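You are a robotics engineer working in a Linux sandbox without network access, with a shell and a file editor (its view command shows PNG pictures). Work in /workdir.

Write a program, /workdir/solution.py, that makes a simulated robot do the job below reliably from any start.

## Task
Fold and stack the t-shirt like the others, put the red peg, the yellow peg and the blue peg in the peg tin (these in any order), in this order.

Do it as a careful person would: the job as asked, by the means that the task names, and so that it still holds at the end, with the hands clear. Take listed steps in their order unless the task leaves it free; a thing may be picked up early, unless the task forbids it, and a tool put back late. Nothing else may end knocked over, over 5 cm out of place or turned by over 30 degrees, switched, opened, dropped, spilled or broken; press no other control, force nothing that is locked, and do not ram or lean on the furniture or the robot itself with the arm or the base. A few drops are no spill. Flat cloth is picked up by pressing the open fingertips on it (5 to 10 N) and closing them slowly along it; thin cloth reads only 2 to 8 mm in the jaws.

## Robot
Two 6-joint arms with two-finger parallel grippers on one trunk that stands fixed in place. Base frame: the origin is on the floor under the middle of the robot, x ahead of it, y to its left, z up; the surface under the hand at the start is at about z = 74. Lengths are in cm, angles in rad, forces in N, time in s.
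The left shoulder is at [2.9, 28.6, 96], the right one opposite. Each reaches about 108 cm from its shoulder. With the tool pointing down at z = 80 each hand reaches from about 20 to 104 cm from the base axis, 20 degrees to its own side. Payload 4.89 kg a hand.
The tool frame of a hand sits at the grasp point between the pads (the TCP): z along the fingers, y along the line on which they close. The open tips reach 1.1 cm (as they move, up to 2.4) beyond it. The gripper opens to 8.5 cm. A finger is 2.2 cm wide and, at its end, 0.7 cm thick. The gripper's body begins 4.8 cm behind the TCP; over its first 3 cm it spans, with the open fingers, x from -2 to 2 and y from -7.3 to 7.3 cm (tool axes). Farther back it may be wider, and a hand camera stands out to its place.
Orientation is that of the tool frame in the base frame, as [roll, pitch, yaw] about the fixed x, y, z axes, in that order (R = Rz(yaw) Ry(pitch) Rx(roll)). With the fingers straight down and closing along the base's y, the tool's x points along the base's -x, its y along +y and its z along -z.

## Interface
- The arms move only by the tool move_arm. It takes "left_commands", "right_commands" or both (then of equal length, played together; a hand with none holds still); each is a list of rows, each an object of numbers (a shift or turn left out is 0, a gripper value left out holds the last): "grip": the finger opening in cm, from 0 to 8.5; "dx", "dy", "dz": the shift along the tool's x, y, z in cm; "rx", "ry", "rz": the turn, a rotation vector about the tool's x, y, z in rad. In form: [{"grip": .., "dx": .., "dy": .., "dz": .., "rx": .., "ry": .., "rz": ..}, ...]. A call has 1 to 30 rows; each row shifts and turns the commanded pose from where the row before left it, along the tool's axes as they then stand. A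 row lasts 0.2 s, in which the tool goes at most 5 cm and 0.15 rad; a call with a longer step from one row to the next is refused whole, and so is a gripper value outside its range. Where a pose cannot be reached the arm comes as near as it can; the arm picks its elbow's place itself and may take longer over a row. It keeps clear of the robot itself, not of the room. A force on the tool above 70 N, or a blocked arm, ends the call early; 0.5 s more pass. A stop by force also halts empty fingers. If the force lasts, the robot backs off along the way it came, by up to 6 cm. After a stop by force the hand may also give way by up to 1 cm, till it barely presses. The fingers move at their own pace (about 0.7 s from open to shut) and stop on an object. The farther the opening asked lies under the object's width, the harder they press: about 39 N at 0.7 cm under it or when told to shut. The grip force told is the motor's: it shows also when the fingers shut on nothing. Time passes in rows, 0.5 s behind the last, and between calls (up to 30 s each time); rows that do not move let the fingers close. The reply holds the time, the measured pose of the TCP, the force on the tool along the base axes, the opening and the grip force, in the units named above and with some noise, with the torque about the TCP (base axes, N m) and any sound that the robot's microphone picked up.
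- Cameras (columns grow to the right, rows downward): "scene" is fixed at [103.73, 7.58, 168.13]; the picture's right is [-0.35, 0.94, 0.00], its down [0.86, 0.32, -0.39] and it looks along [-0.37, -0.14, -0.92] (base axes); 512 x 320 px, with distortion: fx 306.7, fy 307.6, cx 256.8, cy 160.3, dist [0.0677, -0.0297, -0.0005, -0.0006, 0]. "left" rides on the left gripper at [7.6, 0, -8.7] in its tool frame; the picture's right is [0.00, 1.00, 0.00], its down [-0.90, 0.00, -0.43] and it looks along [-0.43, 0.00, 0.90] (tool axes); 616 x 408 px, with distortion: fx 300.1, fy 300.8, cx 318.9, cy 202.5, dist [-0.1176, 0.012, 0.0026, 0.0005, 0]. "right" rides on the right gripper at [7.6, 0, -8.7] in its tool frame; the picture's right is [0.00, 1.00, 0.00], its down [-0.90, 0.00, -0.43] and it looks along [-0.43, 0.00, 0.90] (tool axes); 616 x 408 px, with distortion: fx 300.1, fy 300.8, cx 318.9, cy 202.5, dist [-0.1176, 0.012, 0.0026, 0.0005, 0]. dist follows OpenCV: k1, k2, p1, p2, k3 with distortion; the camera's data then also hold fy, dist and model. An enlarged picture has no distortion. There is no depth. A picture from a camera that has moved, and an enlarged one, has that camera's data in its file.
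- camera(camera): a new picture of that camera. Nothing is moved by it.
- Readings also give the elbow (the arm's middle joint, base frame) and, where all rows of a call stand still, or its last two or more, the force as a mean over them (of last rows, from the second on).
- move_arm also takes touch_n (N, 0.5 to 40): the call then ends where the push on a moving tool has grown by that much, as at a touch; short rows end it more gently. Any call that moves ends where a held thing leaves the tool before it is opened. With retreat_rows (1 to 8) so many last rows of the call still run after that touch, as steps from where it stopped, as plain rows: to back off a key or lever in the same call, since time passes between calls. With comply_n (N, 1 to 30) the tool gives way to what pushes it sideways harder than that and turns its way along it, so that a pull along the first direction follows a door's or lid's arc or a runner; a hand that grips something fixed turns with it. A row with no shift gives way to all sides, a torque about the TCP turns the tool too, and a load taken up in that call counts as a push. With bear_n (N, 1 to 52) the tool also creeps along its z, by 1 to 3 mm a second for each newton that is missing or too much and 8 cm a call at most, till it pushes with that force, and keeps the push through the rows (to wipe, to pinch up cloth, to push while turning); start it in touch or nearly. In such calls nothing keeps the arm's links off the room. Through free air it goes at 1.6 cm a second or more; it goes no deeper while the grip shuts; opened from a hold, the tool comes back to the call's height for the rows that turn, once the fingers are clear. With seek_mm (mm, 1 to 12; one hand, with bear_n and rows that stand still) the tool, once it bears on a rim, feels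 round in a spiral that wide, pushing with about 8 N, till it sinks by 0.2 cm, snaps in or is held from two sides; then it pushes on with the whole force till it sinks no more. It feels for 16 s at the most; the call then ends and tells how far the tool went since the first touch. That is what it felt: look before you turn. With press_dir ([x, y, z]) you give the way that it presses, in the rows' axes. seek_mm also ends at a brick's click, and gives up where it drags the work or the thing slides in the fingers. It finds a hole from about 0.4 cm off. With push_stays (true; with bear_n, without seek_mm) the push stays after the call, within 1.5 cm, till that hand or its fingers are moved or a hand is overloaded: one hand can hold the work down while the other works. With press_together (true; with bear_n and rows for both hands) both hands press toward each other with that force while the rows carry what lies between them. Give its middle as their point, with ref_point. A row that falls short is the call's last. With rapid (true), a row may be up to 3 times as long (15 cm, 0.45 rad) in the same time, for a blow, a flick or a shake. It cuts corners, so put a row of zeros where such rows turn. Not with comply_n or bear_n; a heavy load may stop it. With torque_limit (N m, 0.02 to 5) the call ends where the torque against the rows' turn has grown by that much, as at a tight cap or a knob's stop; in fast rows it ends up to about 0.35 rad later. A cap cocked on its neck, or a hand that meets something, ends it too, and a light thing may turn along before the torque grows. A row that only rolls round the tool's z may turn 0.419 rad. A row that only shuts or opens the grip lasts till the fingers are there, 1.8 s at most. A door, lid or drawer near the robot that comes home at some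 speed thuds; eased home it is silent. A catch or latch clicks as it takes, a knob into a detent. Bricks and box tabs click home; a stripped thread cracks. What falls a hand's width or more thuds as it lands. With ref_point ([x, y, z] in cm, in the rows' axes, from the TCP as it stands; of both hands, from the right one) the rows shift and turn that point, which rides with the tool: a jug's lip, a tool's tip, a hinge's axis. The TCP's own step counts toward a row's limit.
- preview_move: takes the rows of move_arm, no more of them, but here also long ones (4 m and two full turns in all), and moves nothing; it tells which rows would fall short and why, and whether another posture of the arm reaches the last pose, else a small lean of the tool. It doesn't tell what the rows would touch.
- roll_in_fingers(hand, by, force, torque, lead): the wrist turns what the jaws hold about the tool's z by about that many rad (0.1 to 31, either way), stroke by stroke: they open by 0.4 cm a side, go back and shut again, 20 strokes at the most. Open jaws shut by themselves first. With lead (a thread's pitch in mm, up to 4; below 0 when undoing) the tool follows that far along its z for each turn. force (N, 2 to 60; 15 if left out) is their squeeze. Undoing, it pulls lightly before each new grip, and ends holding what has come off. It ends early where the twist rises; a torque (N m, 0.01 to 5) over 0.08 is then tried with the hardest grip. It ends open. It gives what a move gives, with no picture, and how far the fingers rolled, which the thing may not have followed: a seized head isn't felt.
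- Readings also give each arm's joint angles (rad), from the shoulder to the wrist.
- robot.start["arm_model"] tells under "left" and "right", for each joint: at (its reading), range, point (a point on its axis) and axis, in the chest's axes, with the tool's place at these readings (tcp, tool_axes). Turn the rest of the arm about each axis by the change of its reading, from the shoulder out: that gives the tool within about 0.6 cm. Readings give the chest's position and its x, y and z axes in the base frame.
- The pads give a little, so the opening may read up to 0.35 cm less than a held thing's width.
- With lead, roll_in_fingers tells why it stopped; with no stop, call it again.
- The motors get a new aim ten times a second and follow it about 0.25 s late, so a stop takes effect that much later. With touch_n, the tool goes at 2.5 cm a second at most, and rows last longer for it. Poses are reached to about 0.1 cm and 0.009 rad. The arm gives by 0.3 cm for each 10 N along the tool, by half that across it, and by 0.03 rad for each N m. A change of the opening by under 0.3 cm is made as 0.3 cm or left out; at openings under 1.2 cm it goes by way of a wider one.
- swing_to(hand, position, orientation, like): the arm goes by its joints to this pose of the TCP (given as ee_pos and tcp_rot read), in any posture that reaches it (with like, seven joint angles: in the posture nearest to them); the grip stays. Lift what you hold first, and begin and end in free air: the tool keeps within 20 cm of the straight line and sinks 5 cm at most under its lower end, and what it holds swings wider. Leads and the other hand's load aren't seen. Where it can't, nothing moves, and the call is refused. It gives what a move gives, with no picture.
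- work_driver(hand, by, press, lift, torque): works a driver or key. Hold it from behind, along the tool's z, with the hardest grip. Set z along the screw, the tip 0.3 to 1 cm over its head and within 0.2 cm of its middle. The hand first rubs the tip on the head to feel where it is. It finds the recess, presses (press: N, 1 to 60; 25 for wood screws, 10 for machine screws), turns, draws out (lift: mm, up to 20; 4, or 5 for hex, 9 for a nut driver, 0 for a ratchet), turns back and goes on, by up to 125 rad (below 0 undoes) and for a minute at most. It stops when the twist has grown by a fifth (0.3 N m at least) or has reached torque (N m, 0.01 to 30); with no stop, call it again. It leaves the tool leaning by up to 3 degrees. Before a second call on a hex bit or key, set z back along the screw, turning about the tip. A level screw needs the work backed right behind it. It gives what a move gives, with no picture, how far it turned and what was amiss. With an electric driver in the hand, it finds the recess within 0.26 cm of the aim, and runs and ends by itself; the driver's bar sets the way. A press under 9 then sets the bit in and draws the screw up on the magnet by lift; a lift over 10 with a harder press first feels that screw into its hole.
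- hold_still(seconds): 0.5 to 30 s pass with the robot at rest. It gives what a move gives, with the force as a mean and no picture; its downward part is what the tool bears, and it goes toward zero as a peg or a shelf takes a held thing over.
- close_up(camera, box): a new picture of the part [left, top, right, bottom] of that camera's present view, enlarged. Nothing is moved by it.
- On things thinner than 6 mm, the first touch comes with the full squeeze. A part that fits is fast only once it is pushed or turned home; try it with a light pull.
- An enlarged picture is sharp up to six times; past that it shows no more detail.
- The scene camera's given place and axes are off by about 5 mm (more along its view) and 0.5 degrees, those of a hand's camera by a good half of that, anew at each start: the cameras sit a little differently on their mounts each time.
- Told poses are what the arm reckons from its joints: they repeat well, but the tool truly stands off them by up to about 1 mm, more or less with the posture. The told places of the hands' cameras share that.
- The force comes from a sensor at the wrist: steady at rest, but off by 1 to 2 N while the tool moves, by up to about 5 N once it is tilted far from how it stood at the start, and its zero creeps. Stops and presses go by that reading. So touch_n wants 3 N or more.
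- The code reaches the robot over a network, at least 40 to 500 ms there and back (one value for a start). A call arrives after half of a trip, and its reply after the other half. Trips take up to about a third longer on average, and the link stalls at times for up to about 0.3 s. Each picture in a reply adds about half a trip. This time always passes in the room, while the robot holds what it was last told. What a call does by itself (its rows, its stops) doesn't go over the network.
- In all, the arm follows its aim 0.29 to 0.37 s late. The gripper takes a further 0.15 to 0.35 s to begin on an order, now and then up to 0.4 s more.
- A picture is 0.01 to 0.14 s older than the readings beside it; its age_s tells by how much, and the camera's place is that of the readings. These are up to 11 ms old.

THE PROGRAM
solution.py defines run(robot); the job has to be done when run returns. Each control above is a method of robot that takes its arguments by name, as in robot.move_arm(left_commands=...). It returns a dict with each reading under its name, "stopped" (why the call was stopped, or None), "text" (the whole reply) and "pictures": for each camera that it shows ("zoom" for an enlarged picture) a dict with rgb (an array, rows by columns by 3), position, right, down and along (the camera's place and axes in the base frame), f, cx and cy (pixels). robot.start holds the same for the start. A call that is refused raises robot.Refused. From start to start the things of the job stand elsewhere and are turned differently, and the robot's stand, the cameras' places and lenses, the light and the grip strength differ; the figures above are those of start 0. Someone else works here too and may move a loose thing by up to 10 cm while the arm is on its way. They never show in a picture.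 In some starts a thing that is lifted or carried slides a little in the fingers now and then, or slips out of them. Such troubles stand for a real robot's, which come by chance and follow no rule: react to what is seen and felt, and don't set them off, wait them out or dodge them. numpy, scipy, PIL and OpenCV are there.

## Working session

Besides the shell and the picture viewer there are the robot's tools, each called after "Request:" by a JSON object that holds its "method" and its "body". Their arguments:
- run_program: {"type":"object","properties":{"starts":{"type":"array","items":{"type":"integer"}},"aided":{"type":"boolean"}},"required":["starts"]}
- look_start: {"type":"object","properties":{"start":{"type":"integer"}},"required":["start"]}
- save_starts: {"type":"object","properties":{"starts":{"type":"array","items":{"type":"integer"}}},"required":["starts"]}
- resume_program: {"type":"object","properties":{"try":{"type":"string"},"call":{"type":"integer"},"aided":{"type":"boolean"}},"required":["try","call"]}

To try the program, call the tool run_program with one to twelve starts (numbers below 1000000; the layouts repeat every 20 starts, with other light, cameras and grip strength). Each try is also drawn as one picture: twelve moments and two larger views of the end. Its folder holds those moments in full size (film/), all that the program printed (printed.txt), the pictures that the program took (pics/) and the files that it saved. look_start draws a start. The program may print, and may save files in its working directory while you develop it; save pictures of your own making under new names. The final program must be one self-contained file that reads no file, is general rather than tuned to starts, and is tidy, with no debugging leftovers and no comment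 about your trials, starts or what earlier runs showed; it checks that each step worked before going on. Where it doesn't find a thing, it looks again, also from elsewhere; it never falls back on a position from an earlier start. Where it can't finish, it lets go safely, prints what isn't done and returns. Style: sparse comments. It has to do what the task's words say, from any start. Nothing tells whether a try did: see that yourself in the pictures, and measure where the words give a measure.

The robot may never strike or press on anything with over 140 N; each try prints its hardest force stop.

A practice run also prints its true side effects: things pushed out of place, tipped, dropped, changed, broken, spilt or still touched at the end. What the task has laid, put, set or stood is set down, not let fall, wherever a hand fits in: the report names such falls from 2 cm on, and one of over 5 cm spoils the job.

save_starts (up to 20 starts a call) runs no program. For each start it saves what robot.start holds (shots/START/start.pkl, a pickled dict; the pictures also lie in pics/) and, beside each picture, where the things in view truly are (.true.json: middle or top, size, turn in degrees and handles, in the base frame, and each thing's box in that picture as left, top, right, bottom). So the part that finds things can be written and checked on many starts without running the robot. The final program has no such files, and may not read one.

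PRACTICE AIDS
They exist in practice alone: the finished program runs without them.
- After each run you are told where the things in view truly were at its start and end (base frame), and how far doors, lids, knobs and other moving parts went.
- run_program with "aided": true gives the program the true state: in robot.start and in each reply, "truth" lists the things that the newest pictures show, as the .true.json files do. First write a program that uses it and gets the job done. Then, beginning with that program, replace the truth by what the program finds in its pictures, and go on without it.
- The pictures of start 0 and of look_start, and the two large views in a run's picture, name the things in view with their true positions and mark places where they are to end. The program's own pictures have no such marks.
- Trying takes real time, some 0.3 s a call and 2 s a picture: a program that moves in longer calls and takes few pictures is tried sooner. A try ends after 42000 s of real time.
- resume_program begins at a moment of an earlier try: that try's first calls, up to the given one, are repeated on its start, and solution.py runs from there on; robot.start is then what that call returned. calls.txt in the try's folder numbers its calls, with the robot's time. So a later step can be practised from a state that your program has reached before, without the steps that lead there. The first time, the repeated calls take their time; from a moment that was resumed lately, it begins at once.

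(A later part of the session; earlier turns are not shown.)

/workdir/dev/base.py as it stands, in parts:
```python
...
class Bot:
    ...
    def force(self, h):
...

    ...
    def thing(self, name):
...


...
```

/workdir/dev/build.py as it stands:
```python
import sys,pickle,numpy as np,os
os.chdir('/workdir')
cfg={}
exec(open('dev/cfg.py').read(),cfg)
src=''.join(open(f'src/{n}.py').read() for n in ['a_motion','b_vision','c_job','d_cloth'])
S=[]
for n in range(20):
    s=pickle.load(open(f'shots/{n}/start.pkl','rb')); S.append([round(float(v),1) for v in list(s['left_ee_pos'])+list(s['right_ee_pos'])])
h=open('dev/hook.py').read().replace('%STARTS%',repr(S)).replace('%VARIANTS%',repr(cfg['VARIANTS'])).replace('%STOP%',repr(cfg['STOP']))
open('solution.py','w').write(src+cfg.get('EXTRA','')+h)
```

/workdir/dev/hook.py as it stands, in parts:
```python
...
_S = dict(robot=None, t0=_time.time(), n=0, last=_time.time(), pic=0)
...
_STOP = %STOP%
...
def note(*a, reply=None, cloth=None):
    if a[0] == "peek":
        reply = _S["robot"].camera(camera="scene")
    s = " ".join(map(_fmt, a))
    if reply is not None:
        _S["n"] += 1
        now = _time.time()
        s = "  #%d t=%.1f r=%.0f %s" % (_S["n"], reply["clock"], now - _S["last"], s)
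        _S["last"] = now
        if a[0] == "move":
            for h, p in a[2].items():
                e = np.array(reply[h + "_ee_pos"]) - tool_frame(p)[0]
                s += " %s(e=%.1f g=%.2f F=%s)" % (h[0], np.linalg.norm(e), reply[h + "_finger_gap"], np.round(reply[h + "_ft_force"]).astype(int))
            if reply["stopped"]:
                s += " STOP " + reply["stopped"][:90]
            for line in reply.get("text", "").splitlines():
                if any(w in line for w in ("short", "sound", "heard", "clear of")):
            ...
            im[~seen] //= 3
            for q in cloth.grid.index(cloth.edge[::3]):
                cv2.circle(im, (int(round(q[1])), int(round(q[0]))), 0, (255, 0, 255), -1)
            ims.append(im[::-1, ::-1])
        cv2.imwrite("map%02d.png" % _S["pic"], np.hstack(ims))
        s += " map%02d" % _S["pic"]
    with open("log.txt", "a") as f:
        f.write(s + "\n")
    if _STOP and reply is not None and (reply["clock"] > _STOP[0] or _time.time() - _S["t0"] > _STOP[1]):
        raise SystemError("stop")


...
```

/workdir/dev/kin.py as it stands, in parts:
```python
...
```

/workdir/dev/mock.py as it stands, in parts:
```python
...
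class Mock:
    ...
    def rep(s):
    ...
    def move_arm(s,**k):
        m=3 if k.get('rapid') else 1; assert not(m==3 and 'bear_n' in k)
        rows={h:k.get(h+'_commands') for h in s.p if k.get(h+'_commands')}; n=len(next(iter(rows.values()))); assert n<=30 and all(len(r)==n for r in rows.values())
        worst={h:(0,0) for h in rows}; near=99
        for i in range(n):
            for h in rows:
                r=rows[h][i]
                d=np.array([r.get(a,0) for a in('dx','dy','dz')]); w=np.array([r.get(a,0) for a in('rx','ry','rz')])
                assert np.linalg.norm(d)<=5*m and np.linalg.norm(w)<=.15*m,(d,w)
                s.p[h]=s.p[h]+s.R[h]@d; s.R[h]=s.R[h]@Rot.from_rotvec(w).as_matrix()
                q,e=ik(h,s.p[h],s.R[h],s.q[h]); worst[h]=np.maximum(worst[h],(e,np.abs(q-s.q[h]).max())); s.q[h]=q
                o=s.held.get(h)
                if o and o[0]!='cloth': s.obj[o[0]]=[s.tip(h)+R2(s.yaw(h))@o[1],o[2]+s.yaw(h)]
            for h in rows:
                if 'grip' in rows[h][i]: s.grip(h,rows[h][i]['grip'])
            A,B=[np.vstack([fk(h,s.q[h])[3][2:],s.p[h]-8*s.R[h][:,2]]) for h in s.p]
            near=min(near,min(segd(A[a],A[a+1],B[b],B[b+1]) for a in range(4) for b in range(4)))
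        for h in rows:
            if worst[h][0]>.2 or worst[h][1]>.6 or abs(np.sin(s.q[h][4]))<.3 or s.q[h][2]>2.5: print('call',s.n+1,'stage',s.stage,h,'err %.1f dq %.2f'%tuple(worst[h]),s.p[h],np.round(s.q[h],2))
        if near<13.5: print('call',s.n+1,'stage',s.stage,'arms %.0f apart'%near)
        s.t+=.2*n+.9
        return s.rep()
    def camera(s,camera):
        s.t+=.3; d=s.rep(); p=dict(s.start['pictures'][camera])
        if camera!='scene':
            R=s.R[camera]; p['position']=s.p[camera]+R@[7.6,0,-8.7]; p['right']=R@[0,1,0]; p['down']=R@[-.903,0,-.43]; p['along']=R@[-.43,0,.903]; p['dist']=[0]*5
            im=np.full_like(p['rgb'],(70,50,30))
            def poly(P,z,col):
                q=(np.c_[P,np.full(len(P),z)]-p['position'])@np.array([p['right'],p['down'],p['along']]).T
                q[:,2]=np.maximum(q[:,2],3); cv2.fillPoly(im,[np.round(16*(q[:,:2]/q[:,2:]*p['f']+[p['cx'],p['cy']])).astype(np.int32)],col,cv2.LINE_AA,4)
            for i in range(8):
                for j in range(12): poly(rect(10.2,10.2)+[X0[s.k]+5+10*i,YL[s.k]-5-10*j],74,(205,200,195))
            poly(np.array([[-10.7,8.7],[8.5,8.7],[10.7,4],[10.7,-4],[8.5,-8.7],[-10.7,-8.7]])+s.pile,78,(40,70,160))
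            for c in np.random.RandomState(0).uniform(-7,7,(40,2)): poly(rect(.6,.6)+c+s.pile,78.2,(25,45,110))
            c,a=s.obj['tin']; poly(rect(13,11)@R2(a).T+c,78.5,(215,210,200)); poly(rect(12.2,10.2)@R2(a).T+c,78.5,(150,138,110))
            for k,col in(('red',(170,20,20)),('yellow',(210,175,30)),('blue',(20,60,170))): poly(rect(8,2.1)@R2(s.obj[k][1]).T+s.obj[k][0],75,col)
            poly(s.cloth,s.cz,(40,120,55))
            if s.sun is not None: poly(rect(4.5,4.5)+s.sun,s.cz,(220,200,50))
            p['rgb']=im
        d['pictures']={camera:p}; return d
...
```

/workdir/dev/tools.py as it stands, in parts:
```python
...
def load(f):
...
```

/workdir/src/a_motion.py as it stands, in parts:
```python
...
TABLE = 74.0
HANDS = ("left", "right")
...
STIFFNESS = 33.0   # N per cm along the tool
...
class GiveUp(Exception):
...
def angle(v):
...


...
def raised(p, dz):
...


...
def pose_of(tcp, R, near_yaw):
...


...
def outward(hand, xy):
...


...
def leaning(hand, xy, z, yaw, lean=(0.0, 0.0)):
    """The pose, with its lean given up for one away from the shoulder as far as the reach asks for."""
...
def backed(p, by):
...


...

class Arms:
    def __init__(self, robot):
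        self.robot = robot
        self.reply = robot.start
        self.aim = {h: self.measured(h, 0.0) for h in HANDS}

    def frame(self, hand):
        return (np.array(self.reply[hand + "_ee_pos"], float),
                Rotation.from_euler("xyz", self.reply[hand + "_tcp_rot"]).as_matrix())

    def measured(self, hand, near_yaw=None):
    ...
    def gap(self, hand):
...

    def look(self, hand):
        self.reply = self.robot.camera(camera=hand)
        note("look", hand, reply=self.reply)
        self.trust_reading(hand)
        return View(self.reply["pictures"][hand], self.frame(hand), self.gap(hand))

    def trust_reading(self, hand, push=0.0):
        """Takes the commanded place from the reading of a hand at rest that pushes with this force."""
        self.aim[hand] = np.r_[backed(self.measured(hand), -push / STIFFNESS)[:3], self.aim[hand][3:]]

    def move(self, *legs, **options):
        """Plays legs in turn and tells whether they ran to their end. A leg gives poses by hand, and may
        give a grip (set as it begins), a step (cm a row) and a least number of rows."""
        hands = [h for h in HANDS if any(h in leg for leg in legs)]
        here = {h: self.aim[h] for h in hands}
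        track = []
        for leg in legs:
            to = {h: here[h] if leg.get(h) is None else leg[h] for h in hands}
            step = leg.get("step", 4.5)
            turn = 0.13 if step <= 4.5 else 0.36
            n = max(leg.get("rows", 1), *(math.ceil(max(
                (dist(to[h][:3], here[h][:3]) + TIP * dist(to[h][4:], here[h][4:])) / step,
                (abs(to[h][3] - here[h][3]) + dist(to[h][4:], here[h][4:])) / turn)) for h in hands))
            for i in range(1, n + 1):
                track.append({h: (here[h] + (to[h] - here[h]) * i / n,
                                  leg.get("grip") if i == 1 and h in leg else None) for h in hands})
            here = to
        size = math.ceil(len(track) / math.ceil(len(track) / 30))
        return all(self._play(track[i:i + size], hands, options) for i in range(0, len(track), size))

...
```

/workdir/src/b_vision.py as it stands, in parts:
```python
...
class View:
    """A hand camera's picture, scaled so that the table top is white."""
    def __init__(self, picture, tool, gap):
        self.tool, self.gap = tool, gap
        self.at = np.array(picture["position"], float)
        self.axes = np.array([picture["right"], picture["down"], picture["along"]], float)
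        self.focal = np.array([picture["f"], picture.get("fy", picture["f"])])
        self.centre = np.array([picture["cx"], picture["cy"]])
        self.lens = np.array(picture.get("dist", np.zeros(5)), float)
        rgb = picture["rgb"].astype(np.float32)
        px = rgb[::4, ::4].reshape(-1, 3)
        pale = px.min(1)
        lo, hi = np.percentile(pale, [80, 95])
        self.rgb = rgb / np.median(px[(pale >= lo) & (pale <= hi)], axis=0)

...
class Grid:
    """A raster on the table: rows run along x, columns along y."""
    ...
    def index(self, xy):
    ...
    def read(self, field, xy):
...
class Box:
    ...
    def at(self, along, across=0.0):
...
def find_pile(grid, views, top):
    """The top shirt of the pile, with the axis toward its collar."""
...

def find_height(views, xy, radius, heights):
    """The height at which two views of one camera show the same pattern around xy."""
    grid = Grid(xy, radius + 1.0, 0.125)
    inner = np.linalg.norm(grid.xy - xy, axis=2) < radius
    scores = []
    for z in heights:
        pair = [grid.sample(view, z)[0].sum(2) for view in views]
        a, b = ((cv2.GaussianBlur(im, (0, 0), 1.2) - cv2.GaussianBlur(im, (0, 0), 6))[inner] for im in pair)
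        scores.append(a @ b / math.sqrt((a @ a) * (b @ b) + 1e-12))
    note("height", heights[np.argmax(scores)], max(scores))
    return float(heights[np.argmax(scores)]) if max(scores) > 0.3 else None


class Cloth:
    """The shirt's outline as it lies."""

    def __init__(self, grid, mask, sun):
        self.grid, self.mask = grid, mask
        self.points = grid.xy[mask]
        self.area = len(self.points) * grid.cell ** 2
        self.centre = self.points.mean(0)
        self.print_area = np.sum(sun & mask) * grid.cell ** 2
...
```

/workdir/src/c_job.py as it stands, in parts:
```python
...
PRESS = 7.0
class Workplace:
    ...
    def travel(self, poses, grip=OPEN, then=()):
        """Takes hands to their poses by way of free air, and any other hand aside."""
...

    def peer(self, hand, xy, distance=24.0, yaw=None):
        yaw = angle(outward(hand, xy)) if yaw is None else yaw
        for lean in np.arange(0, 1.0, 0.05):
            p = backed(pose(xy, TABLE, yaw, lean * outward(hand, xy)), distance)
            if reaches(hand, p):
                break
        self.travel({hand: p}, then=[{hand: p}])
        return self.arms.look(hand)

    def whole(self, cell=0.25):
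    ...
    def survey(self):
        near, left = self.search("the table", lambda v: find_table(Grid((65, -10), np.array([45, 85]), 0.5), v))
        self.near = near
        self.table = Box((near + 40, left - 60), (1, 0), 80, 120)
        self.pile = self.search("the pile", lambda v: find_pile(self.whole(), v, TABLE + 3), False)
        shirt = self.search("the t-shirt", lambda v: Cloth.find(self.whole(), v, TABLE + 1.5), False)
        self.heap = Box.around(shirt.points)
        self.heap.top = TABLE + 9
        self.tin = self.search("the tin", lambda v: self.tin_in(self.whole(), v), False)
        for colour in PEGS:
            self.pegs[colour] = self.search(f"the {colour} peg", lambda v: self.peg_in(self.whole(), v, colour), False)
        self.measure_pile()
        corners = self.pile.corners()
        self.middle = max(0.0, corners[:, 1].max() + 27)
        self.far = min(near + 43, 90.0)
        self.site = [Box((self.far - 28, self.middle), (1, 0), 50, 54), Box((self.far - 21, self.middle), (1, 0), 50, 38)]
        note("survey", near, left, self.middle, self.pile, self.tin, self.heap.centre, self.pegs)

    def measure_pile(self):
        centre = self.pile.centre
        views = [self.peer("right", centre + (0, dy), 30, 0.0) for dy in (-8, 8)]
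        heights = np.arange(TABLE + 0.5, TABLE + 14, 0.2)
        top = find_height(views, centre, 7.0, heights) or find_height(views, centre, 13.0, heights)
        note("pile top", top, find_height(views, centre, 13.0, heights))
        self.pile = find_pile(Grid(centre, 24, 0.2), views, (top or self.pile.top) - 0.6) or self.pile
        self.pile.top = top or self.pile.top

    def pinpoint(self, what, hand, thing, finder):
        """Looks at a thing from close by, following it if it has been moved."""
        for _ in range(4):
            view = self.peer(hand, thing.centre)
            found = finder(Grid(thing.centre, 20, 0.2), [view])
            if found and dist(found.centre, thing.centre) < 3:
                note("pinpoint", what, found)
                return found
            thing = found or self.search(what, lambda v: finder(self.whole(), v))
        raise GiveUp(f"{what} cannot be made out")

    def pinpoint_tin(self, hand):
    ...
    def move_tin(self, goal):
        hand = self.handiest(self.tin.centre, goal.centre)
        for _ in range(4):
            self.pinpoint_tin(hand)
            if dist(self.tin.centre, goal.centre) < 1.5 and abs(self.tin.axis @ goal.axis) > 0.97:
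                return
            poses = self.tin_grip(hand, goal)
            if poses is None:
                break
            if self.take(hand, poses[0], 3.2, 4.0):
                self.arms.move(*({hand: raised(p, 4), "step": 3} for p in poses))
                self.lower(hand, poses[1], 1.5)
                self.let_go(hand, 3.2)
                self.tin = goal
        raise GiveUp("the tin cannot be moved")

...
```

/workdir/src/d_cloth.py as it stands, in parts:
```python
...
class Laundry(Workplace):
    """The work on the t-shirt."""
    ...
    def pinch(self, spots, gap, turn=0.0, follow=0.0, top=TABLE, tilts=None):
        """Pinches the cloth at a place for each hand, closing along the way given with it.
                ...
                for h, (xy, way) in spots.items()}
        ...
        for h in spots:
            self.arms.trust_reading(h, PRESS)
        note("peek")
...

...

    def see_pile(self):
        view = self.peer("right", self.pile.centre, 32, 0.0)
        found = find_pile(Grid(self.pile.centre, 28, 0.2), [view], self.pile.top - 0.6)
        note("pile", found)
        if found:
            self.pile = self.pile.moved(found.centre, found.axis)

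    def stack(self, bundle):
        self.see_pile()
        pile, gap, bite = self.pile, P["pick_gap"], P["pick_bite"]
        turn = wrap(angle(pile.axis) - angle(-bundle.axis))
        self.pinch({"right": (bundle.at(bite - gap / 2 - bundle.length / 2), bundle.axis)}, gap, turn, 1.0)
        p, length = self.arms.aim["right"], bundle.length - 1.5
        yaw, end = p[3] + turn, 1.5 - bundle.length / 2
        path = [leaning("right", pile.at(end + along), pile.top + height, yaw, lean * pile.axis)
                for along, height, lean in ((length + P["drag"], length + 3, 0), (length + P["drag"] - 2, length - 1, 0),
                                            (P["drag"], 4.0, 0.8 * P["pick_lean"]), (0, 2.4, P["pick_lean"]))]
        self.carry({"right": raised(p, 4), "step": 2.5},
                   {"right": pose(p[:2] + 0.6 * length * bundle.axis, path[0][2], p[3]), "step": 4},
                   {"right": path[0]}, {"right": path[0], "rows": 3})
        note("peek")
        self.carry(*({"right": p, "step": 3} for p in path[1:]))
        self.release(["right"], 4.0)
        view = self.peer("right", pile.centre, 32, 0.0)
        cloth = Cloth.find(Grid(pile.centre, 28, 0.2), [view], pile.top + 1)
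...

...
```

```bash
cd /workdir; python3 - <<'E'
s=open('src/a_motion.py').read()
a=s.index("    def look(self, hand):"); b=s.index("    def move(self")
s=s[:a]+'''    def look(self, hand):
        reply = self.robot.camera(camera=hand)
        note("look", hand, reply=reply)
        picture = reply["pictures"][hand]
        offset, axes = self.mounts[hand]
        R = camera_axes(picture).T @ axes
        tool = np.array(picture["position"]) - R @ offset, R
        self.aim[hand] = np.r_[pose_of(*tool, 0.0)[:3], self.aim[hand][3:]]
        return View(picture, tool, self.gap(hand))

    def bearing(self, hand, push):
        """Takes the commanded place from the reading of a hand at rest that pushes with this force."""
        self.aim[hand] = np.r_[backed(self.measured(hand), -push / STIFFNESS)[:3], self.aim[hand][3:]]

'''+s[b:]
s=s.replace('''        self.aim = {h: self.measured(h, 0.0) for h in HANDS}
''','''        self.aim = {h: self.measured(h, 0.0) for h in HANDS}
        self.mounts = {}
        for h in HANDS:
            (tcp, R), picture = self.frame(h), robot.start["pictures"][h]
            self.mounts[h] = R.T @ (picture["position"] - tcp), camera_axes(picture) @ R
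''')
s=s.replace('''class Arms:''','''def camera_axes(picture):
    return np.array([picture["right"], picture["down"], picture["along"]], float)


class Arms:''')
open('src/a_motion.py','w').write(s)
s=open('src/b_vision.py').read()
s=s.replace('''np.array([picture["right"], picture["down"], picture["along"]], float)''','camera_axes(picture)')
open('src/b_vision.py','w').write(s)
s=open('src/d_cloth.py').read()
s=s.replace("trust_reading(h, PRESS)","bearing(h, PRESS)")
open('src/d_cloth.py','w').write(s)
s=open('dev/hook.py').read()
s=s.replace('''        now = _time.time()
        s = "  #%d t=%.1f r=%.0f %s" % (_S["n"], reply["clock"], now''','''        now = _time.time()
        _S["t"] = reply.get("clock", _S.get("t", 0))
        s = "  #%d t=%.1f r=%.0f %s" % (_S["n"], _S["t"], now''').replace('(reply["clock"] > _STOP[0]','(_S["t"] > _STOP[0]').replace("[-400:]","[-150:]")
open('dev/hook.py','w').write(s)
s=open('dev/mock.py').read()
s=s.replace("s.t+=.3; d=s.rep();","s.t+=.3; s.rep(); d={};")
open('dev/mock.py','w').write(s)
E
python3 dev/build.py; python3 dev/mock.py 3; python3 - <<'E'
import pickle,numpy as np
for n in (0,5,12):
    s=pickle.load(open(f'/workdir/shots/{n}/start.pkl','rb')); p=s['pictures']['left']
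    print({k:v for k,v in p.items() if k!='rgb'},s['left_ee_pos'],s['left_tcp_rot'])
E
```

```text
call 63 stage 0 left err 0.0 dq 0.64 [53.4  7.6 88. ] [ 0.5  0.3  2.2  3.   1.7 -1.1]
call 63 stage 0 right err 0.0 dq 0.64 [53.3 -7.4 88.1] [ 0.5  0.3  2.2  3.   1.7 -1.1]
start 3 t 160 cloth 0 stage 0 park peg yellow left [58.5 33. ] 3.94
 park peg blue left [93.5 22. ] 1.95

{'position': array([ 50.08,  16.25, 117.35]), 'right': array([ 4.0e-04,  1.0e+00, -2.5e-03]), 'down': array([9.030e-01, 7.000e-04, 4.296e-01]), 'along': array([ 0.4296, -0.0024, -0.903 ]), 'f': 300.1, 'cx': 318.9, 'cy': 202.5, 'fy': 300.8, 'dist': array([-0.1176,  0.012 ,  0.0026,  0.0005,  0.    ]), 'model': 'radial', 'age_s': 0.032} [57.69, 16.14, 108.67] [3.142, 0.0, -3.141]
{'position': array([ 43.35,  23.31, 114.82]), 'right': array([ 9.e-04,  1.e+00, -2.e-04]), 'down': array([ 9.027e-01, -7.000e-04,  4.302e-01]), 'along': array([ 4.302e-01, -6.000e-04, -9.027e-01]), 'f': 300.1, 'cx': 318.9, 'cy': 202.5, 'fy': 300.8, 'dist': array([-0.1176,  0.012 ,  0.0026,  0.0005,  0.    ]), 'model': 'radial', 'age_s': 0.082} [50.94, 23.48, 106.14] [-3.142, 0.002, 3.141]
{'position': array([ 49.61,  29.88, 117.25]), 'right': array([0.0019, 1.    , 0.0018]), 'down': array([ 0.9027, -0.0025,  0.4304]), 'along': array([ 4.305e-01,  7.000e-04, -9.027e-01]), 'f': 300.1, 'cx': 318.9, 'cy': 202.5, 'fy': 300.8, 'dist': array([-0.1176,  0.012 ,  0.0026,  0.0005,  0.    ]), 'model': 'radial', 'age_s': 0.137} [57.09, 29.86, 108.58] [3.14, 0.0, 3.14]
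```

Request:
{"method": "run_program", "body": {"starts": [3,5,6,10,12,16], "aided": true}}

```text
start 3: the program ran to its end; ended at 263 s after 144 calls; force stops 0; side effects: none; picture: runs/007_start3/film.png
truly, at the start (base frame, cm): green t-shirt middle [90.2, -12.9, 77.0], its own corners (two of the hem, then the upper outer ends) [[86.6, -13.0, 74.1], [85.5, -7.2, 74.2], [85.0, -11.3, 76.3], [93.5, -11.8, 74.1]], the middle of its top edge [91.3, -5.8, 74.3], 21% lying open; red peg middle [71.1, 34.0, 74.8], turned 71.0 degrees; tin top [82.3, 33.8, 74.4], turned -88.0 degrees; yellow peg middle [65.1, 13.7, 74.8], turned -141.0 degrees; blue peg middle [84.3, 10.2, 74.8], turned 168.0 degrees; peg tin middle [82.3, 33.8, 76.2], turned -88.0 degrees
truly, at the end (base frame, cm): green t-shirt middle [90.2, -12.9, 77.0], its own corners (two of the hem, then the upper outer ends) [[86.6, -13.0, 74.1], [85.5, -7.2, 74.2], [85.0, -11.3, 76.3], [93.5, -11.8, 74.1]], the middle of its top edge [91.3, -5.8, 74.3], 21% lying open; red peg middle [82.3, 29.9, 75.2], turned -180.0 degrees; tin top [82.5, 33.4, 74.4], turned -90.0 degrees; yellow peg middle [82.6, 36.3, 75.2], turned -180.0 degrees; blue peg middle [82.2, 33.1, 75.2], turned 180.0 degrees

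start 5: the program ran to its end; ended at 339 s after 176 calls; force stops 0; side effects: none; picture: runs/007_start5/film.png
truly, at the start (base frame, cm): green t-shirt middle [87.6, -17.6, 77.0], its own corners (two of the hem, then the upper outer ends) [[84.0, -16.8, 74.1], [84.3, -10.9, 74.2], [82.9, -14.8, 76.3], [91.0, -17.3, 74.1]], the middle of its top edge [90.3, -10.9, 74.3], 21% lying open; red peg middle [66.1, 23.8, 74.8], turned 55.0 degrees; tin top [83.6, 17.5, 74.4], turned -108.0 degrees; yellow peg middle [64.6, 3.9, 74.8], turned 43.0 degrees; blue peg middle [80.5, 0.1, 74.8], turned -133.0 degrees
truly, at the end (base frame, cm): green t-shirt middle [87.6, -17.6, 77.0], its own corners (two of the hem, then the upper outer ends) [[84.0, -16.8, 74.1], [84.3, -10.9, 74.2], [82.9, -14.8, 76.3], [91.0, -17.3, 74.1]], the middle of its top edge [90.3, -10.9, 74.3], 21% lying open; red peg middle [82.7, 13.9, 75.2], turned -20.0 degrees; tin top [83.5, 17.5, 74.4], turned -110.0 degrees; yellow peg middle [84.5, 20.0, 75.2], turned -20.0 degrees; blue peg middle [83.3, 17.1, 75.2], turned 160.0 degrees

start 6: the program ran to its end; ended at 253 s after 143 calls; force stops 0; side effects: none; picture: runs/007_start6/film.png
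truly, at the start (base frame, cm): green t-shirt middle [74.6, -11.4, 77.0], its own corners (two of the hem, then the upper outer ends) [[70.9, -11.1, 74.1], [70.4, -5.3, 74.2], [69.5, -9.3, 76.3], [77.9, -10.5, 74.1]], the middle of its top edge [76.3, -4.3, 74.3], 21% lying open; red peg middle [57.2, 23.0, 74.8], turned -47.0 degrees; tin top [85.3, 7.6, 74.4], turned -82.0 degrees; yellow peg middle [65.1, -0.4, 74.8], turned 16.0 degrees; blue peg middle [68.4, 35.0, 74.8], turned 32.0 degrees; folded blue t-shirt middle [67.3, -40.4, 77.1], turned -99.0 degrees; folded yellow t-shirt middle [68.2, -41.9, 75.0], turned -102.0 degrees
truly, at the end (base frame, cm): green t-shirt middle [74.6, -11.3, 76.9], its own corners (two of the hem, then the upper outer ends) [[70.9, -11.1, 74.1], [70.4, -5.3, 74.2], [69.3, -9.2, 76.2], [77.9, -10.5, 74.1]], the middle of its top edge [76.3, -4.3, 74.2], 21% lying open; red peg middle [85.8, 4.1, 75.2], turned 10.0 degrees; tin top [85.3, 7.4, 74.4], turned -80.0 degrees; yellow peg middle [84.7, 10.3, 75.2], turned 11.0 degrees; blue peg middle [85.2, 7.1, 75.2], turned 13.0 degrees; folded blue t-shirt middle [67.3, -40.4, 77.1], turned -99.0 degrees

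start 10: the program ran to its end; ended at 264 s after 151 calls; force stops 0; side effects: none; picture: runs/007_start10/film.png
truly, at the start (base frame, cm): green t-shirt middle [75.2, -35.3, 77.0], its own corners (two of the hem, then the upper outer ends) [[71.6, -34.6, 74.1], [71.8, -28.7, 74.2], [70.4, -32.6, 76.3], [78.6, -34.8, 74.1]], the middle of its top edge [77.8, -28.5, 74.3], 21% lying open; red peg middle [66.6, 23.1, 74.8], turned 72.0 degrees; tin top [73.1, 5.4, 74.4], turned -105.0 degrees; yellow peg middle [60.3, 19.9, 74.8], turned -72.0 degrees; blue peg middle [58.3, -14.3, 74.8], turned -143.0 degrees; peg tin middle [73.1, 5.4, 76.2], turned -105.0 degrees; folded blue t-shirt middle [73.1, -61.1, 77.1], turned -84.0 degrees; folded yellow t-shirt middle [74.5, -61.4, 75.0], turned -86.0 degrees
truly, at the end (base frame, cm): green t-shirt middle [75.2, -35.3, 77.0], its own corners (two of the hem, then the upper outer ends) [[71.6, -34.6, 74.1], [71.8, -28.7, 74.2], [70.4, -32.6, 76.3], [78.6, -34.8, 74.1]], the middle of its top edge [77.8, -28.5, 74.3], 21% lying open; red peg middle [72.3, 2.3, 75.2], turned 165.0 degrees; tin top [73.4, 5.4, 74.4], turned -105.0 degrees; yellow peg middle [74.5, 8.2, 75.2], turned -15.0 degrees; blue peg middle [73.7, 5.1, 75.2], turned 160.0 degrees

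start 12: the program ran to its end; ended at 247 s after 141 calls; force stops 0; side effects: none; picture: runs/007_start12/film.png
truly, at the start (base frame, cm): green t-shirt middle [80.6, -27.8, 77.0], its own corners (two of the hem, then the upper outer ends) [[77.4, -26.1, 74.1], [79.3, -20.5, 74.2], [76.8, -23.9, 76.3], [84.0, -28.4, 74.1]], the middle of its top edge [85.0, -22.1, 74.3], 21% lying open; red peg middle [85.0, 21.4, 74.8], turned 172.0 degrees; tin top [87.9, -2.3, 74.4], turned -108.0 degrees; yellow peg middle [82.9, 14.3, 74.8], turned 156.0 degrees; blue peg middle [69.7, 14.9, 74.8], turned -115.0 degrees; folded blue t-shirt middle [81.5, -62.3, 77.1], turned -90.0 degrees
truly, at the end (base frame, cm): green t-shirt middle [80.6, -27.8, 77.0], its own corners (two of the hem, then the upper outer ends) [[77.4, -26.1, 74.1], [79.3, -20.5, 74.2], [76.8, -23.9, 76.3], [84.0, -28.4, 74.1]], the middle of its top edge [85.0, -22.1, 74.3], 21% lying open; red peg middle [86.2, -6.5, 75.2], turned 161.0 degrees; tin top [87.7, -3.1, 74.4], turned -110.0 degrees; yellow peg middle [88.7, -0.3, 75.2], turned 159.0 degrees; blue peg middle [87.8, -3.7, 75.2], turned 161.0 degrees

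start 16: the program ran to its end; ended at 290 s after 141 calls; force stops 0; side effects: none; picture: runs/007_start16/film.png
truly, at the start (base frame, cm): green t-shirt middle [72.0, -5.2, 77.0], its own corners (two of the hem, then the upper outer ends) [[69.3, -2.7, 74.1], [72.5, 2.2, 74.2], [69.3, -0.4, 76.3], [75.1, -6.6, 74.1]], the middle of its top edge [77.7, -0.8, 74.3], 21% lying open; red peg middle [61.1, 9.3, 74.8], turned 86.0 degrees; tin top [77.2, 42.6, 74.4], turned 50.0 degrees; yellow peg middle [85.6, 18.8, 74.8], turned 148.0 degrees; blue peg middle [53.4, 11.6, 74.8], turned 146.0 degrees; folded blue t-shirt middle [73.9, -29.8, 77.1], turned -86.0 degrees; folded yellow t-shirt middle [75.2, -30.3, 75.0], turned -89.0 degrees; peg tin middle [77.2, 42.6, 76.2], turned 50.0 degrees
truly, at the end (base frame, cm): green t-shirt middle [72.0, -5.2, 77.0], its own corners (two of the hem, then the upper outer ends) [[69.3, -2.7, 74.1], [72.5, 2.2, 74.2], [69.3, -0.4, 76.3], [75.1, -6.6, 74.1]], the middle of its top edge [77.7, -0.8, 74.3], 21% lying open; red peg middle [74.8, 39.7, 75.2], turned 141.0 degrees; tin top [77.0, 42.3, 74.4], turned 50.0 degrees; yellow peg middle [78.9, 44.5, 75.2], turned 140.0 degrees; blue peg middle [76.7, 42.2, 75.2], turned 140.0 degrees
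```

```bash
cd /workdir; for s in 3 5 6 10 12 16; do echo == $s; grep -E "STOP|TEXT|e=[1-9]|e=0\.[6-9]|pile top|survey|Not|Trace" runs/007_start$s/log.txt | cut -c1-250; done; grep "tin score" runs/007_start*/log.txt | awk '{print $3}' | sort -n | head -5 | xargs
```

```text
== 3
pile top 77.90 77.70
survey 49.00 44.50 0.00 Box(96.0,-49.4 14deg 21.8x17.9 top 77.9) Box(82.2,33.2 90deg 13.0x11.0 top 78.5) [ 89.5 -12.8] {red:Box(71.3,33.4 70deg 6.1x2.1 top 74.0) yellow:Box(65.3,13.5 -141deg 6.6x2.1 top 74.0) blue:Box(84.4,9.8 168deg 6.6x2.1 top 74.0
  #41 t=77.5 r=5 move 9 {left:[97.0 24.5 77.0|0.00|0.10 0.00]} l(e=8.3 g=0.00 F=[0 0 0]) STOP stopped in row 6 (left hand): the held thing left the tool; the commanded pose is now the 
  #139 t=254.2 r=11 move 11 {left:[82.0 33.0 74.7|0.00|0.00 0.00]} l(e=0.7 g=2.01 F=[0 0 2]) STOP stopped in row 11 (left hand): the force on the tool changed by as much as was asked; the 
== 5
pile top 76.50 76.10
survey 44.50 39.50 0.00 Box(85.9,-48.2 28deg 21.8x17.9 top 76.5) Box(83.2,17.0 70deg 13.0x11.0 top 78.5) [ 86.4 -16.9] {red:Box(65.5,23.6 54deg 7.7x2.1 top 74.0) yellow:Box(64.1,3.1 -136deg 6.0x2.1 top 74.0) blue:Box(80.5,-0.4 48deg 6.9x2.1 top 74.0)
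  #31 t=64.8 r=8 move 9 {left:[65.5 32.5 76.9|0.00|0.00 0.00]} l(e=0.1 g=0.00 F=[0 0 0]) STOP stopped in row 9 (left hand): the held thing left the tool; the commanded pose is now the 
  #62 t=123.4 r=10 move 6 {left:[56.5 -32.5 74.4|0.00|0.05 0.00]} l(e=0.3 g=1.99 F=[0 0 1]) STOP stopped in row 6 (left hand): the force on the tool changed by as much as was asked; the c
  #70 t=139.9 r=12 move 14 {left:[79.5 33.5 76.9|0.00|0.00 0.00]} l(e=3.1 g=0.00 F=[1 0 0]) STOP stopped in row 14 (left hand): the held thing left the tool; the commanded pose is now the
  #171 t=329.3 r=12 move 11 {left:[83.2 17.2 74.7|-0.35|0.00 -0.00]} l(e=0.8 g=1.99 F=[-1  0  2]) STOP stopped in row 11 (left hand): the force on the tool changed by as much as was asked; the 
== 6
pile top 77.10 76.90
survey 40.00 45.00 0.00 Box(67.4,-40.3 -9deg 21.8x18.0 top 77.1) Box(85.5,7.5 95deg 13.0x11.0 top 78.5) [ 73.3 -10.3] {red:Box(57.0,22.8 130deg 6.6x2.1 top 74.0) yellow:Box(65.0,-0.7 -167deg 7.1x2.1 top 74.0) blue:Box(68.0,34.5 -149deg 6.3x2.1 top 74
  #43 t=78.0 r=5 move 6 {left:[88.0 25.0 74.3|0.00|0.00 0.00]} l(e=0.7 g=1.99 F=[0 0 0]) STOP stopped in row 6 (left hand): the force on the tool changed by as much as was asked; the c
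  #83 t=152.7 r=5 move 6 {left:[84.4 13.7 80.2|0.17|0.20 0.03]} l(e=3.9 g=0.00 F=[ 0  0 -1]) STOP stopped in row 5 (left hand): the held thing left the tool; the commanded pose is now the 
  #138 t=244.8 r=10 move 11 {left:[85.5 7.3 74.7|0.17|0.00 0.00]} l(e=0.7 g=1.99 F=[0 0 1]) STOP stopped in row 11 (left hand): the force on the tool changed by as much as was asked; the 
== 10
pile top 76.90 76.90
survey 34.50 29.50 0.00 Box(72.7,-61.2 7deg 21.8x17.8 top 76.9) Box(73.2,5.2 75deg 13.0x11.0 top 78.5) [ 73.8 -33.7] {red:Box(66.2,22.5 75deg 5.9x2.1 top 74.0) yellow:Box(60.1,19.8 109deg 6.9x2.1 top 74.0) blue:Box(58.2,-14.4 -143deg 6.7x2.1 top 74.0
  #31 t=56.8 r=7 move 17 {left:[86.5 23.5 76.9|0.00|0.00 0.00]} l(e=7.6 g=0.00 F=[0 0 0]) STOP stopped in row 11 (left hand): the held thing left the tool; the commanded pose is now the
  #146 t=255.7 r=10 move 11 {right:[73.5 5.2 74.7|-0.26|0.00 -0.00]} r(e=0.6 g=2.01 F=[1 0 1]) STOP stopped in row 11 (right hand): the force on the tool changed by as much as was asked; the
== 12
pile top 77.70 77.50
survey 49.50 34.50 0.00 Box(81.2,-62.5 -0deg 21.6x17.8 top 77.7) Box(88.0,-2.8 70deg 13.0x11.0 top 78.5) [ 80.5 -26.4] {red:Box(85.2,21.1 171deg 6.7x2.1 top 74.0) yellow:Box(83.2,14.0 155deg 7.0x2.1 top 74.0) blue:Box(70.0,14.8 64deg 6.8x2.1 top 74.0
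  #43 t=77.6 r=3 move 6 {right:[62.5 -32.5 74.3|0.00|0.00 0.00]} r(e=2.1 g=1.99 F=[0 0 0]) STOP stopped in row 4 (right hand): the force on the tool changed by as much as was asked; the 
  #110 t=195.8 r=15 move 20 {left:[86.5 -6.5 74.9|-0.35|0.19 -0.07]} l(e=0.6 g=1.99 F=[0 0 0]) STOP stopped in row 20 (left hand): the force on the tool changed by as much as was asked; the 
  #123 t=217.9 r=10 move 11 {right:[88.7 -0.6 74.9|-0.35|0.14 -0.05]} r(e=0.5 g=1.99 F=[0 0 1]) STOP stopped in row 11 (right hand): the force on the tool changed by as much as was asked; the
  #136 t=238.9 r=16 move 11 {right:[87.6 -3.5 74.8|-0.35|0.05 -0.02]} r(e=0.7 g=1.99 F=[0 0 1]) STOP stopped in row 11 (right hand): the force on the tool changed by as much as was asked; the
== 16
pile top 76.90 76.90
survey 39.50 54.50 7.10 Box(73.8,-29.5 4deg 21.9x17.9 top 76.9) Box(77.2,42.5 50deg 13.0x11.0 top 78.5) [71.8 -3.5] {red:Box(61.2,9.2 87deg 7.0x2.1 top 74.0) yellow:Box(85.7,18.7 148deg 7.3x2.1 top 74.0) blue:Box(53.5,11.4 146deg 7.1x2.1 top 74.0)}
  #136 t=280.0 r=11 move 11 {left:[76.8 42.1 74.7|-0.70|0.00 -0.00]} l(e=0.8 g=2.00 F=[0 0 2]) STOP stopped in row 11 (left hand): the force on the tool changed by as much as was asked; the 
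0.39 0.41 0.42 0.43 0.52
```

```bash
cd /workdir; sed -n 1,50p runs/007_start5/log.txt | cut -c1-170 | sed 's/ truth.*//'
```

```text
layout 5 {}
  #1 t=1.7 r=4 move 4 {left:[46.0 22.0 130.0|0.00|0.00 0.00] right:[46.0 -42.0 130.0|0.00|0.00 0.00]} l(e=0.0 g=8.50 F=[0 0 0]) r(e=0.1 g=8.50 F=[ 0 -1  0])
  #2 t=1.7 r=2 look left
  #3 t=1.7 r=2 look right
  #4 t=4.3 r=3 move 3 {left:[68.0 22.0 130.0|0.00|0.05 -0.02] right:[68.0 -42.0 130.0|0.00|0.00 0.00]} l(e=0.2 g=8.50 F=[0 1 0]) r(e=0.1 g=8.50 F=[-1  0  0])
  #5 t=4.3 r=2 look left
  #6 t=4.3 r=2 look right
tin score 0.41
  #7 t=21.7 r=69 move 5 {left:[48.0 45.0 112.0|0.00|0.00 0.00] right:[85.3 -56.4 104.0|0.00|0.00 0.00]} l(e=0.1 g=8.50 F=[0 0 0]) r(e=0.1 g=8.50 F=[0 0 1])
  #8 t=21.7 r=2 look right
  #9 t=23.9 r=4 move 3 {left:[48.0 45.0 112.0|0.00|0.00 0.00] right:[85.3 -40.4 104.0|0.00|0.00 0.00]} l(e=0.1 g=8.50 F=[0 0 0]) r(e=0.2 g=8.50 F=[0 0 0])
  #10 t=23.9 r=1 look right
height 76.50 0.95
height 76.10 0.79
pile top 76.50 76.10
survey 44.50 39.50 0.00 Box(85.9,-48.2 28deg 21.8x17.9 top 76.5) Box(83.2,17.0 70deg 13.0x11.0 top 78.5) [ 86.4 -16.9] {red:Box(65.5,23.6 54deg 7.7x2.1 top 74.0) yellow:B
  #11 t=27.7 r=8 move 6 {left:[83.2 17.0 98.0|-0.31|0.00 0.00] right:[48.0 -56.0 112.0|0.00|0.00 0.00]} l(e=0.2 g=8.50 F=[0 1 0]) r(e=0.1 g=8.50 F=[0 0 1])
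  #12 t=27.7 r=2 look left
tin score 0.74
pinpoint the tin Box(83.5,17.2 70deg 13.0x11.0 top 78.5)
park tin [94.5 27.5] 2.51
  #13 t=30.5 r=5 move 2 {left:[83.5 17.2 98.0|-0.31|0.00 0.00] right:[48.0 -56.0 112.0|0.00|0.00 0.00]} l(e=0.1 g=8.50 F=[-1  0  0]) r(e=0.0 g=8.50 F=[0 0 0])
  #14 t=30.5 r=2 look left
tin score 0.75
pinpoint the tin Box(83.5,17.2 70deg 13.0x11.0 top 78.5)
  #15 t=33.9 r=6 move 5 {left:[78.5 19.0 89.2|-1.92|0.00 0.00] right:[48.0 -56.0 112.0|0.00|0.00 0.00]} l(e=0.1 g=3.18 F=[0 0 1]) r(e=0.0 g=3.15 F=[0 0 0])
  #16 t=35.3 r=3 move 2 {left:[78.5 19.0 80.2|-1.92|0.00 0.00]} l(e=0.1 g=3.18 F=[0 0 1])
  #17 t=38.0 r=4 move 8 {left:[78.5 19.0 76.2|-1.92|0.00 0.00]} l(e=0.1 g=3.18 F=[0 0 1])
  #18 t=39.8 r=4 move 1 {left:[78.5 19.0 76.2|-1.92|0.00 0.00]} l(e=0.1 g=0.28 F=[0 0 1])
  #19 t=42.5 r=8 move 8 {left:[89.5 29.3 80.2|-1.92|0.00 0.00]} l(e=0.2 g=0.28 F=[ 0  0 -1])
  #20 t=43.6 r=3 move 1 {left:[89.5 29.3 77.7|-1.92|0.00 0.00]} l(e=0.2 g=0.28 F=[ 0  0 -1])
  #21 t=45.2 r=4 move 3 {left:[89.5 29.3 76.2|-1.92|0.00 0.00]} l(e=0.2 g=0.28 F=[0 0 0])
  #22 t=47.6 r=6 move 5 {left:[89.5 29.3 89.2|-1.92|0.00 0.00]} l(e=0.1 g=3.18 F=[0 0 0])
  #23 t=50.0 r=5 move 7 {left:[92.1 27.9 97.9|-0.16|0.10 -0.02] right:[48.0 -56.0 112.0|0.00|0.00 0.00]} l(e=0.1 g=8.50 F=[0 0 0]) r(e=0.1 g=8.50 F=[0 0 0])
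  #24 t=50.0 r=2 look left
tin score 0.77
pinpoint the tin Box(94.3,27.3 70deg 13.0x11.0 top 78.5)
park peg red left [65.5 32.5] 4.45
  #25 t=53.8 r=7 move 4 {left:[65.5 23.6 98.0|-0.30|0.00 0.00] right:[48.0 -56.0 112.0|0.00|0.00 0.00]} l(e=0.1 g=8.50 F=[0 0 1]) r(e=0.1 g=8.50 F=[-1  0 -1])
  #26 t=53.8 r=2 look left
pinpoint the red peg Box(65.9,23.8 55deg 7.8x2.1 top 74.0)
  #27 t=56.1 r=4 move 4 {left:[65.9 23.8 87.3|0.96|0.00 0.00] right:[48.0 -56.0 112.0|0.00|0.00 0.00]} l(e=0.1 g=3.85 F=[0 0 1]) r(e=0.1 g=3.81 F=[-1  0  0])
  #28 t=57.8 r=4 move 3 {left:[65.9 23.8 77.3|0.96|0.00 0.00]} l(e=0.1 g=3.85 F=[0 0 1])
  #29 t=60.1 r=5 move 6 {left:[65.9 23.8 74.3|0.96|0.00 0.00]} l(e=0.1 g=3.85 F=[0 0 1])
  #30 t=61.9 r=5 move 1 {left:[65.9 23.8 74.3|0.96|0.00 0.00]} l(e=0.1 g=1.99 F=[0 0 1])
  #31 t=64.8 r=8 move 9 {left:[65.5 32.5 76.9|0.00|0.00 0.00]} l(e=0.1 g=0.00 F=[0 0 0]) STOP stopped in row 9 (left hand): the held thing left the tool; the commanded po
  #32 t=67.6 r=6 move 6 {left:[65.4 32.5 89.9|0.00|-0.00 0.00]} l(e=0.0 g=3.81 F=[0 0 0])
park peg red left [65.5 32.5] 4.45
  #33 t=69.9 r=5 move 3 {left:[65.9 23.8 98.0|-0.30|0.00 0.00] right:[48.0 -56.0 112.0|0.00|0.00 0.00]} l(e=0.0 g=8.50 F=[0 0 0]) r(e=0.0 g=8.50 F=[0 0 0])
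  #34 t=69.9 r=2 look left
```

```bash
cd /workdir; python3 - <<'E'
s=open('src/c_job.py').read()
a=s.index("    def measure_pile"); b=s.index("    def pinpoint(")
s=s[:a]+'''    def see_pile(self):
        def finder(grid, views):
            return find_pile(grid, views, self.pile.top - 0.8)

        top = self.pile.top
        self.pile = self.pinpoint("the pile", "right", self.pile, finder, 32)
        self.pile.top = top

    def feel_pile(self):
        """Takes the pile's height from a light touch."""
        for _ in range(3):
            self.see_pile()
            p = leaning("right", self.pile.at(-4.0), TABLE + 1, 0.0)
            self.travel({"right": raised(p, 14)}, 0.0, [{"right": raised(p, 8)}])
            touched = not self.arms.move({"right": p, "step": 0.3}, touch_n=4)
            top = self.arms.measured("right")[2]
            self.arms.move({"right": raised(p, 14)})
            note("pile top", top, touched)
            if touched and top < TABLE + 8:
                self.pile.top = top
                return
        raise GiveUp("the pile's top cannot be felt")

'''+s[b:]
s=s.replace("self.measure_pile()","self.feel_pile()")
s=s.replace("def pinpoint(self, what, hand, thing, finder):","def pinpoint(self, what, hand, thing, finder, distance=24):")
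s=s.replace("view = self.peer(hand, thing.centre)\n            found = finder(Grid(thing.centre, 20, 0.2), [view])","view = self.peer(hand, thing.centre, distance)\n            found = finder(Grid(thing.centre, 0.8 * distance, 0.2), [view])")
s=s.replace('''    def peer(self, hand, xy, distance=24.0, yaw=None):
        yaw = angle(outward(hand, xy)) if yaw is None else yaw
''','''    def peer(self, hand, xy, distance):
        yaw = angle(outward(hand, xy))
''')
s=s.replace("find_pile(self.whole(), v, TABLE + 3)","find_pile(self.whole(), v, TABLE + 4)")
s=s.replace('''        self.pinpoint_tin(hand)
        self.tin_home = self.tin
''','''        self.tin_home = self.tin_home or self.tin
''')
open('src/c_job.py','w').write(s)
s=open('src/b_vision.py').read()
a=s.index("def find_height"); b=s.index("class Cloth")
s=s[:a]+s[b:]
open('src/b_vision.py','w').write(s)
s=open('src/d_cloth.py').read()
a=s.index("    def see_pile"); b=s.index("    def stack")
s=s[:a]+s[b:]
s=s.replace('self.peer("right", pile.centre, 32, 0.0)','self.peer("right", pile.centre, 32)')
open('src/d_cloth.py','w').write(s)
s=open('dev/mock.py').read()
s=s.replace('''        s.t+=.2*n+.9
        return s.rep()''','''        s.t+=.2*n+.9
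        d=s.rep()
        if k.get('touch_n')==4 and s.g['right']==0: s.p['right'][2]=80.6; d=s.rep(); d['stopped']='touch'
        return d''')
open('dev/mock.py','w').write(s)
E
cat > dev/cfg.py <<'E'
VARIANTS={2:{},
 8:dict(hem_path=1,fold_lean=0.0,pick_gap=6,pick_bite=4),
 0:dict(tip_gap=3.0,fold_gap=3.5,fold_in=-1.0,pick_gap=4.5,pick_bite=5.2),
 1:dict(hem_path=1,fold_lean=0.7,fold_gap=2.0,pick_gap=6,pick_bite=6.5),
 9:dict(hem_path=1,tip_in=2.3,fold_gap=3.2,pick_lean=0.0),
 18:dict(tip_gap=3.0,tip_in=1.4,hem_gap=3.5,hem_in=-0.8,fold_lean=0.25)}
STOP=(900,6000)
EXTRA='''
Laundry.fill_tin = lambda self: None
'''
E
python3 dev/build.py; python3 dev/mock.py 2 18
```

```text
missed left [47.9 44.9]
missed right [ 82.7 -39. ]
start 2 t 245 cloth 178 stage 11 park peg red left [77.5 32. ] 3.95
 park peg blue left [92.5 31. ] 4.39

missed left [47.8 45. ]
missed right [ 78.8 -51.2]
start 18 t 260 cloth 179 stage 11 park tin [99.5 24.5] 2.25
 park peg red left [64.5 32.5] 4.45
 park peg yellow left [89.5 39.5] 2.95
```

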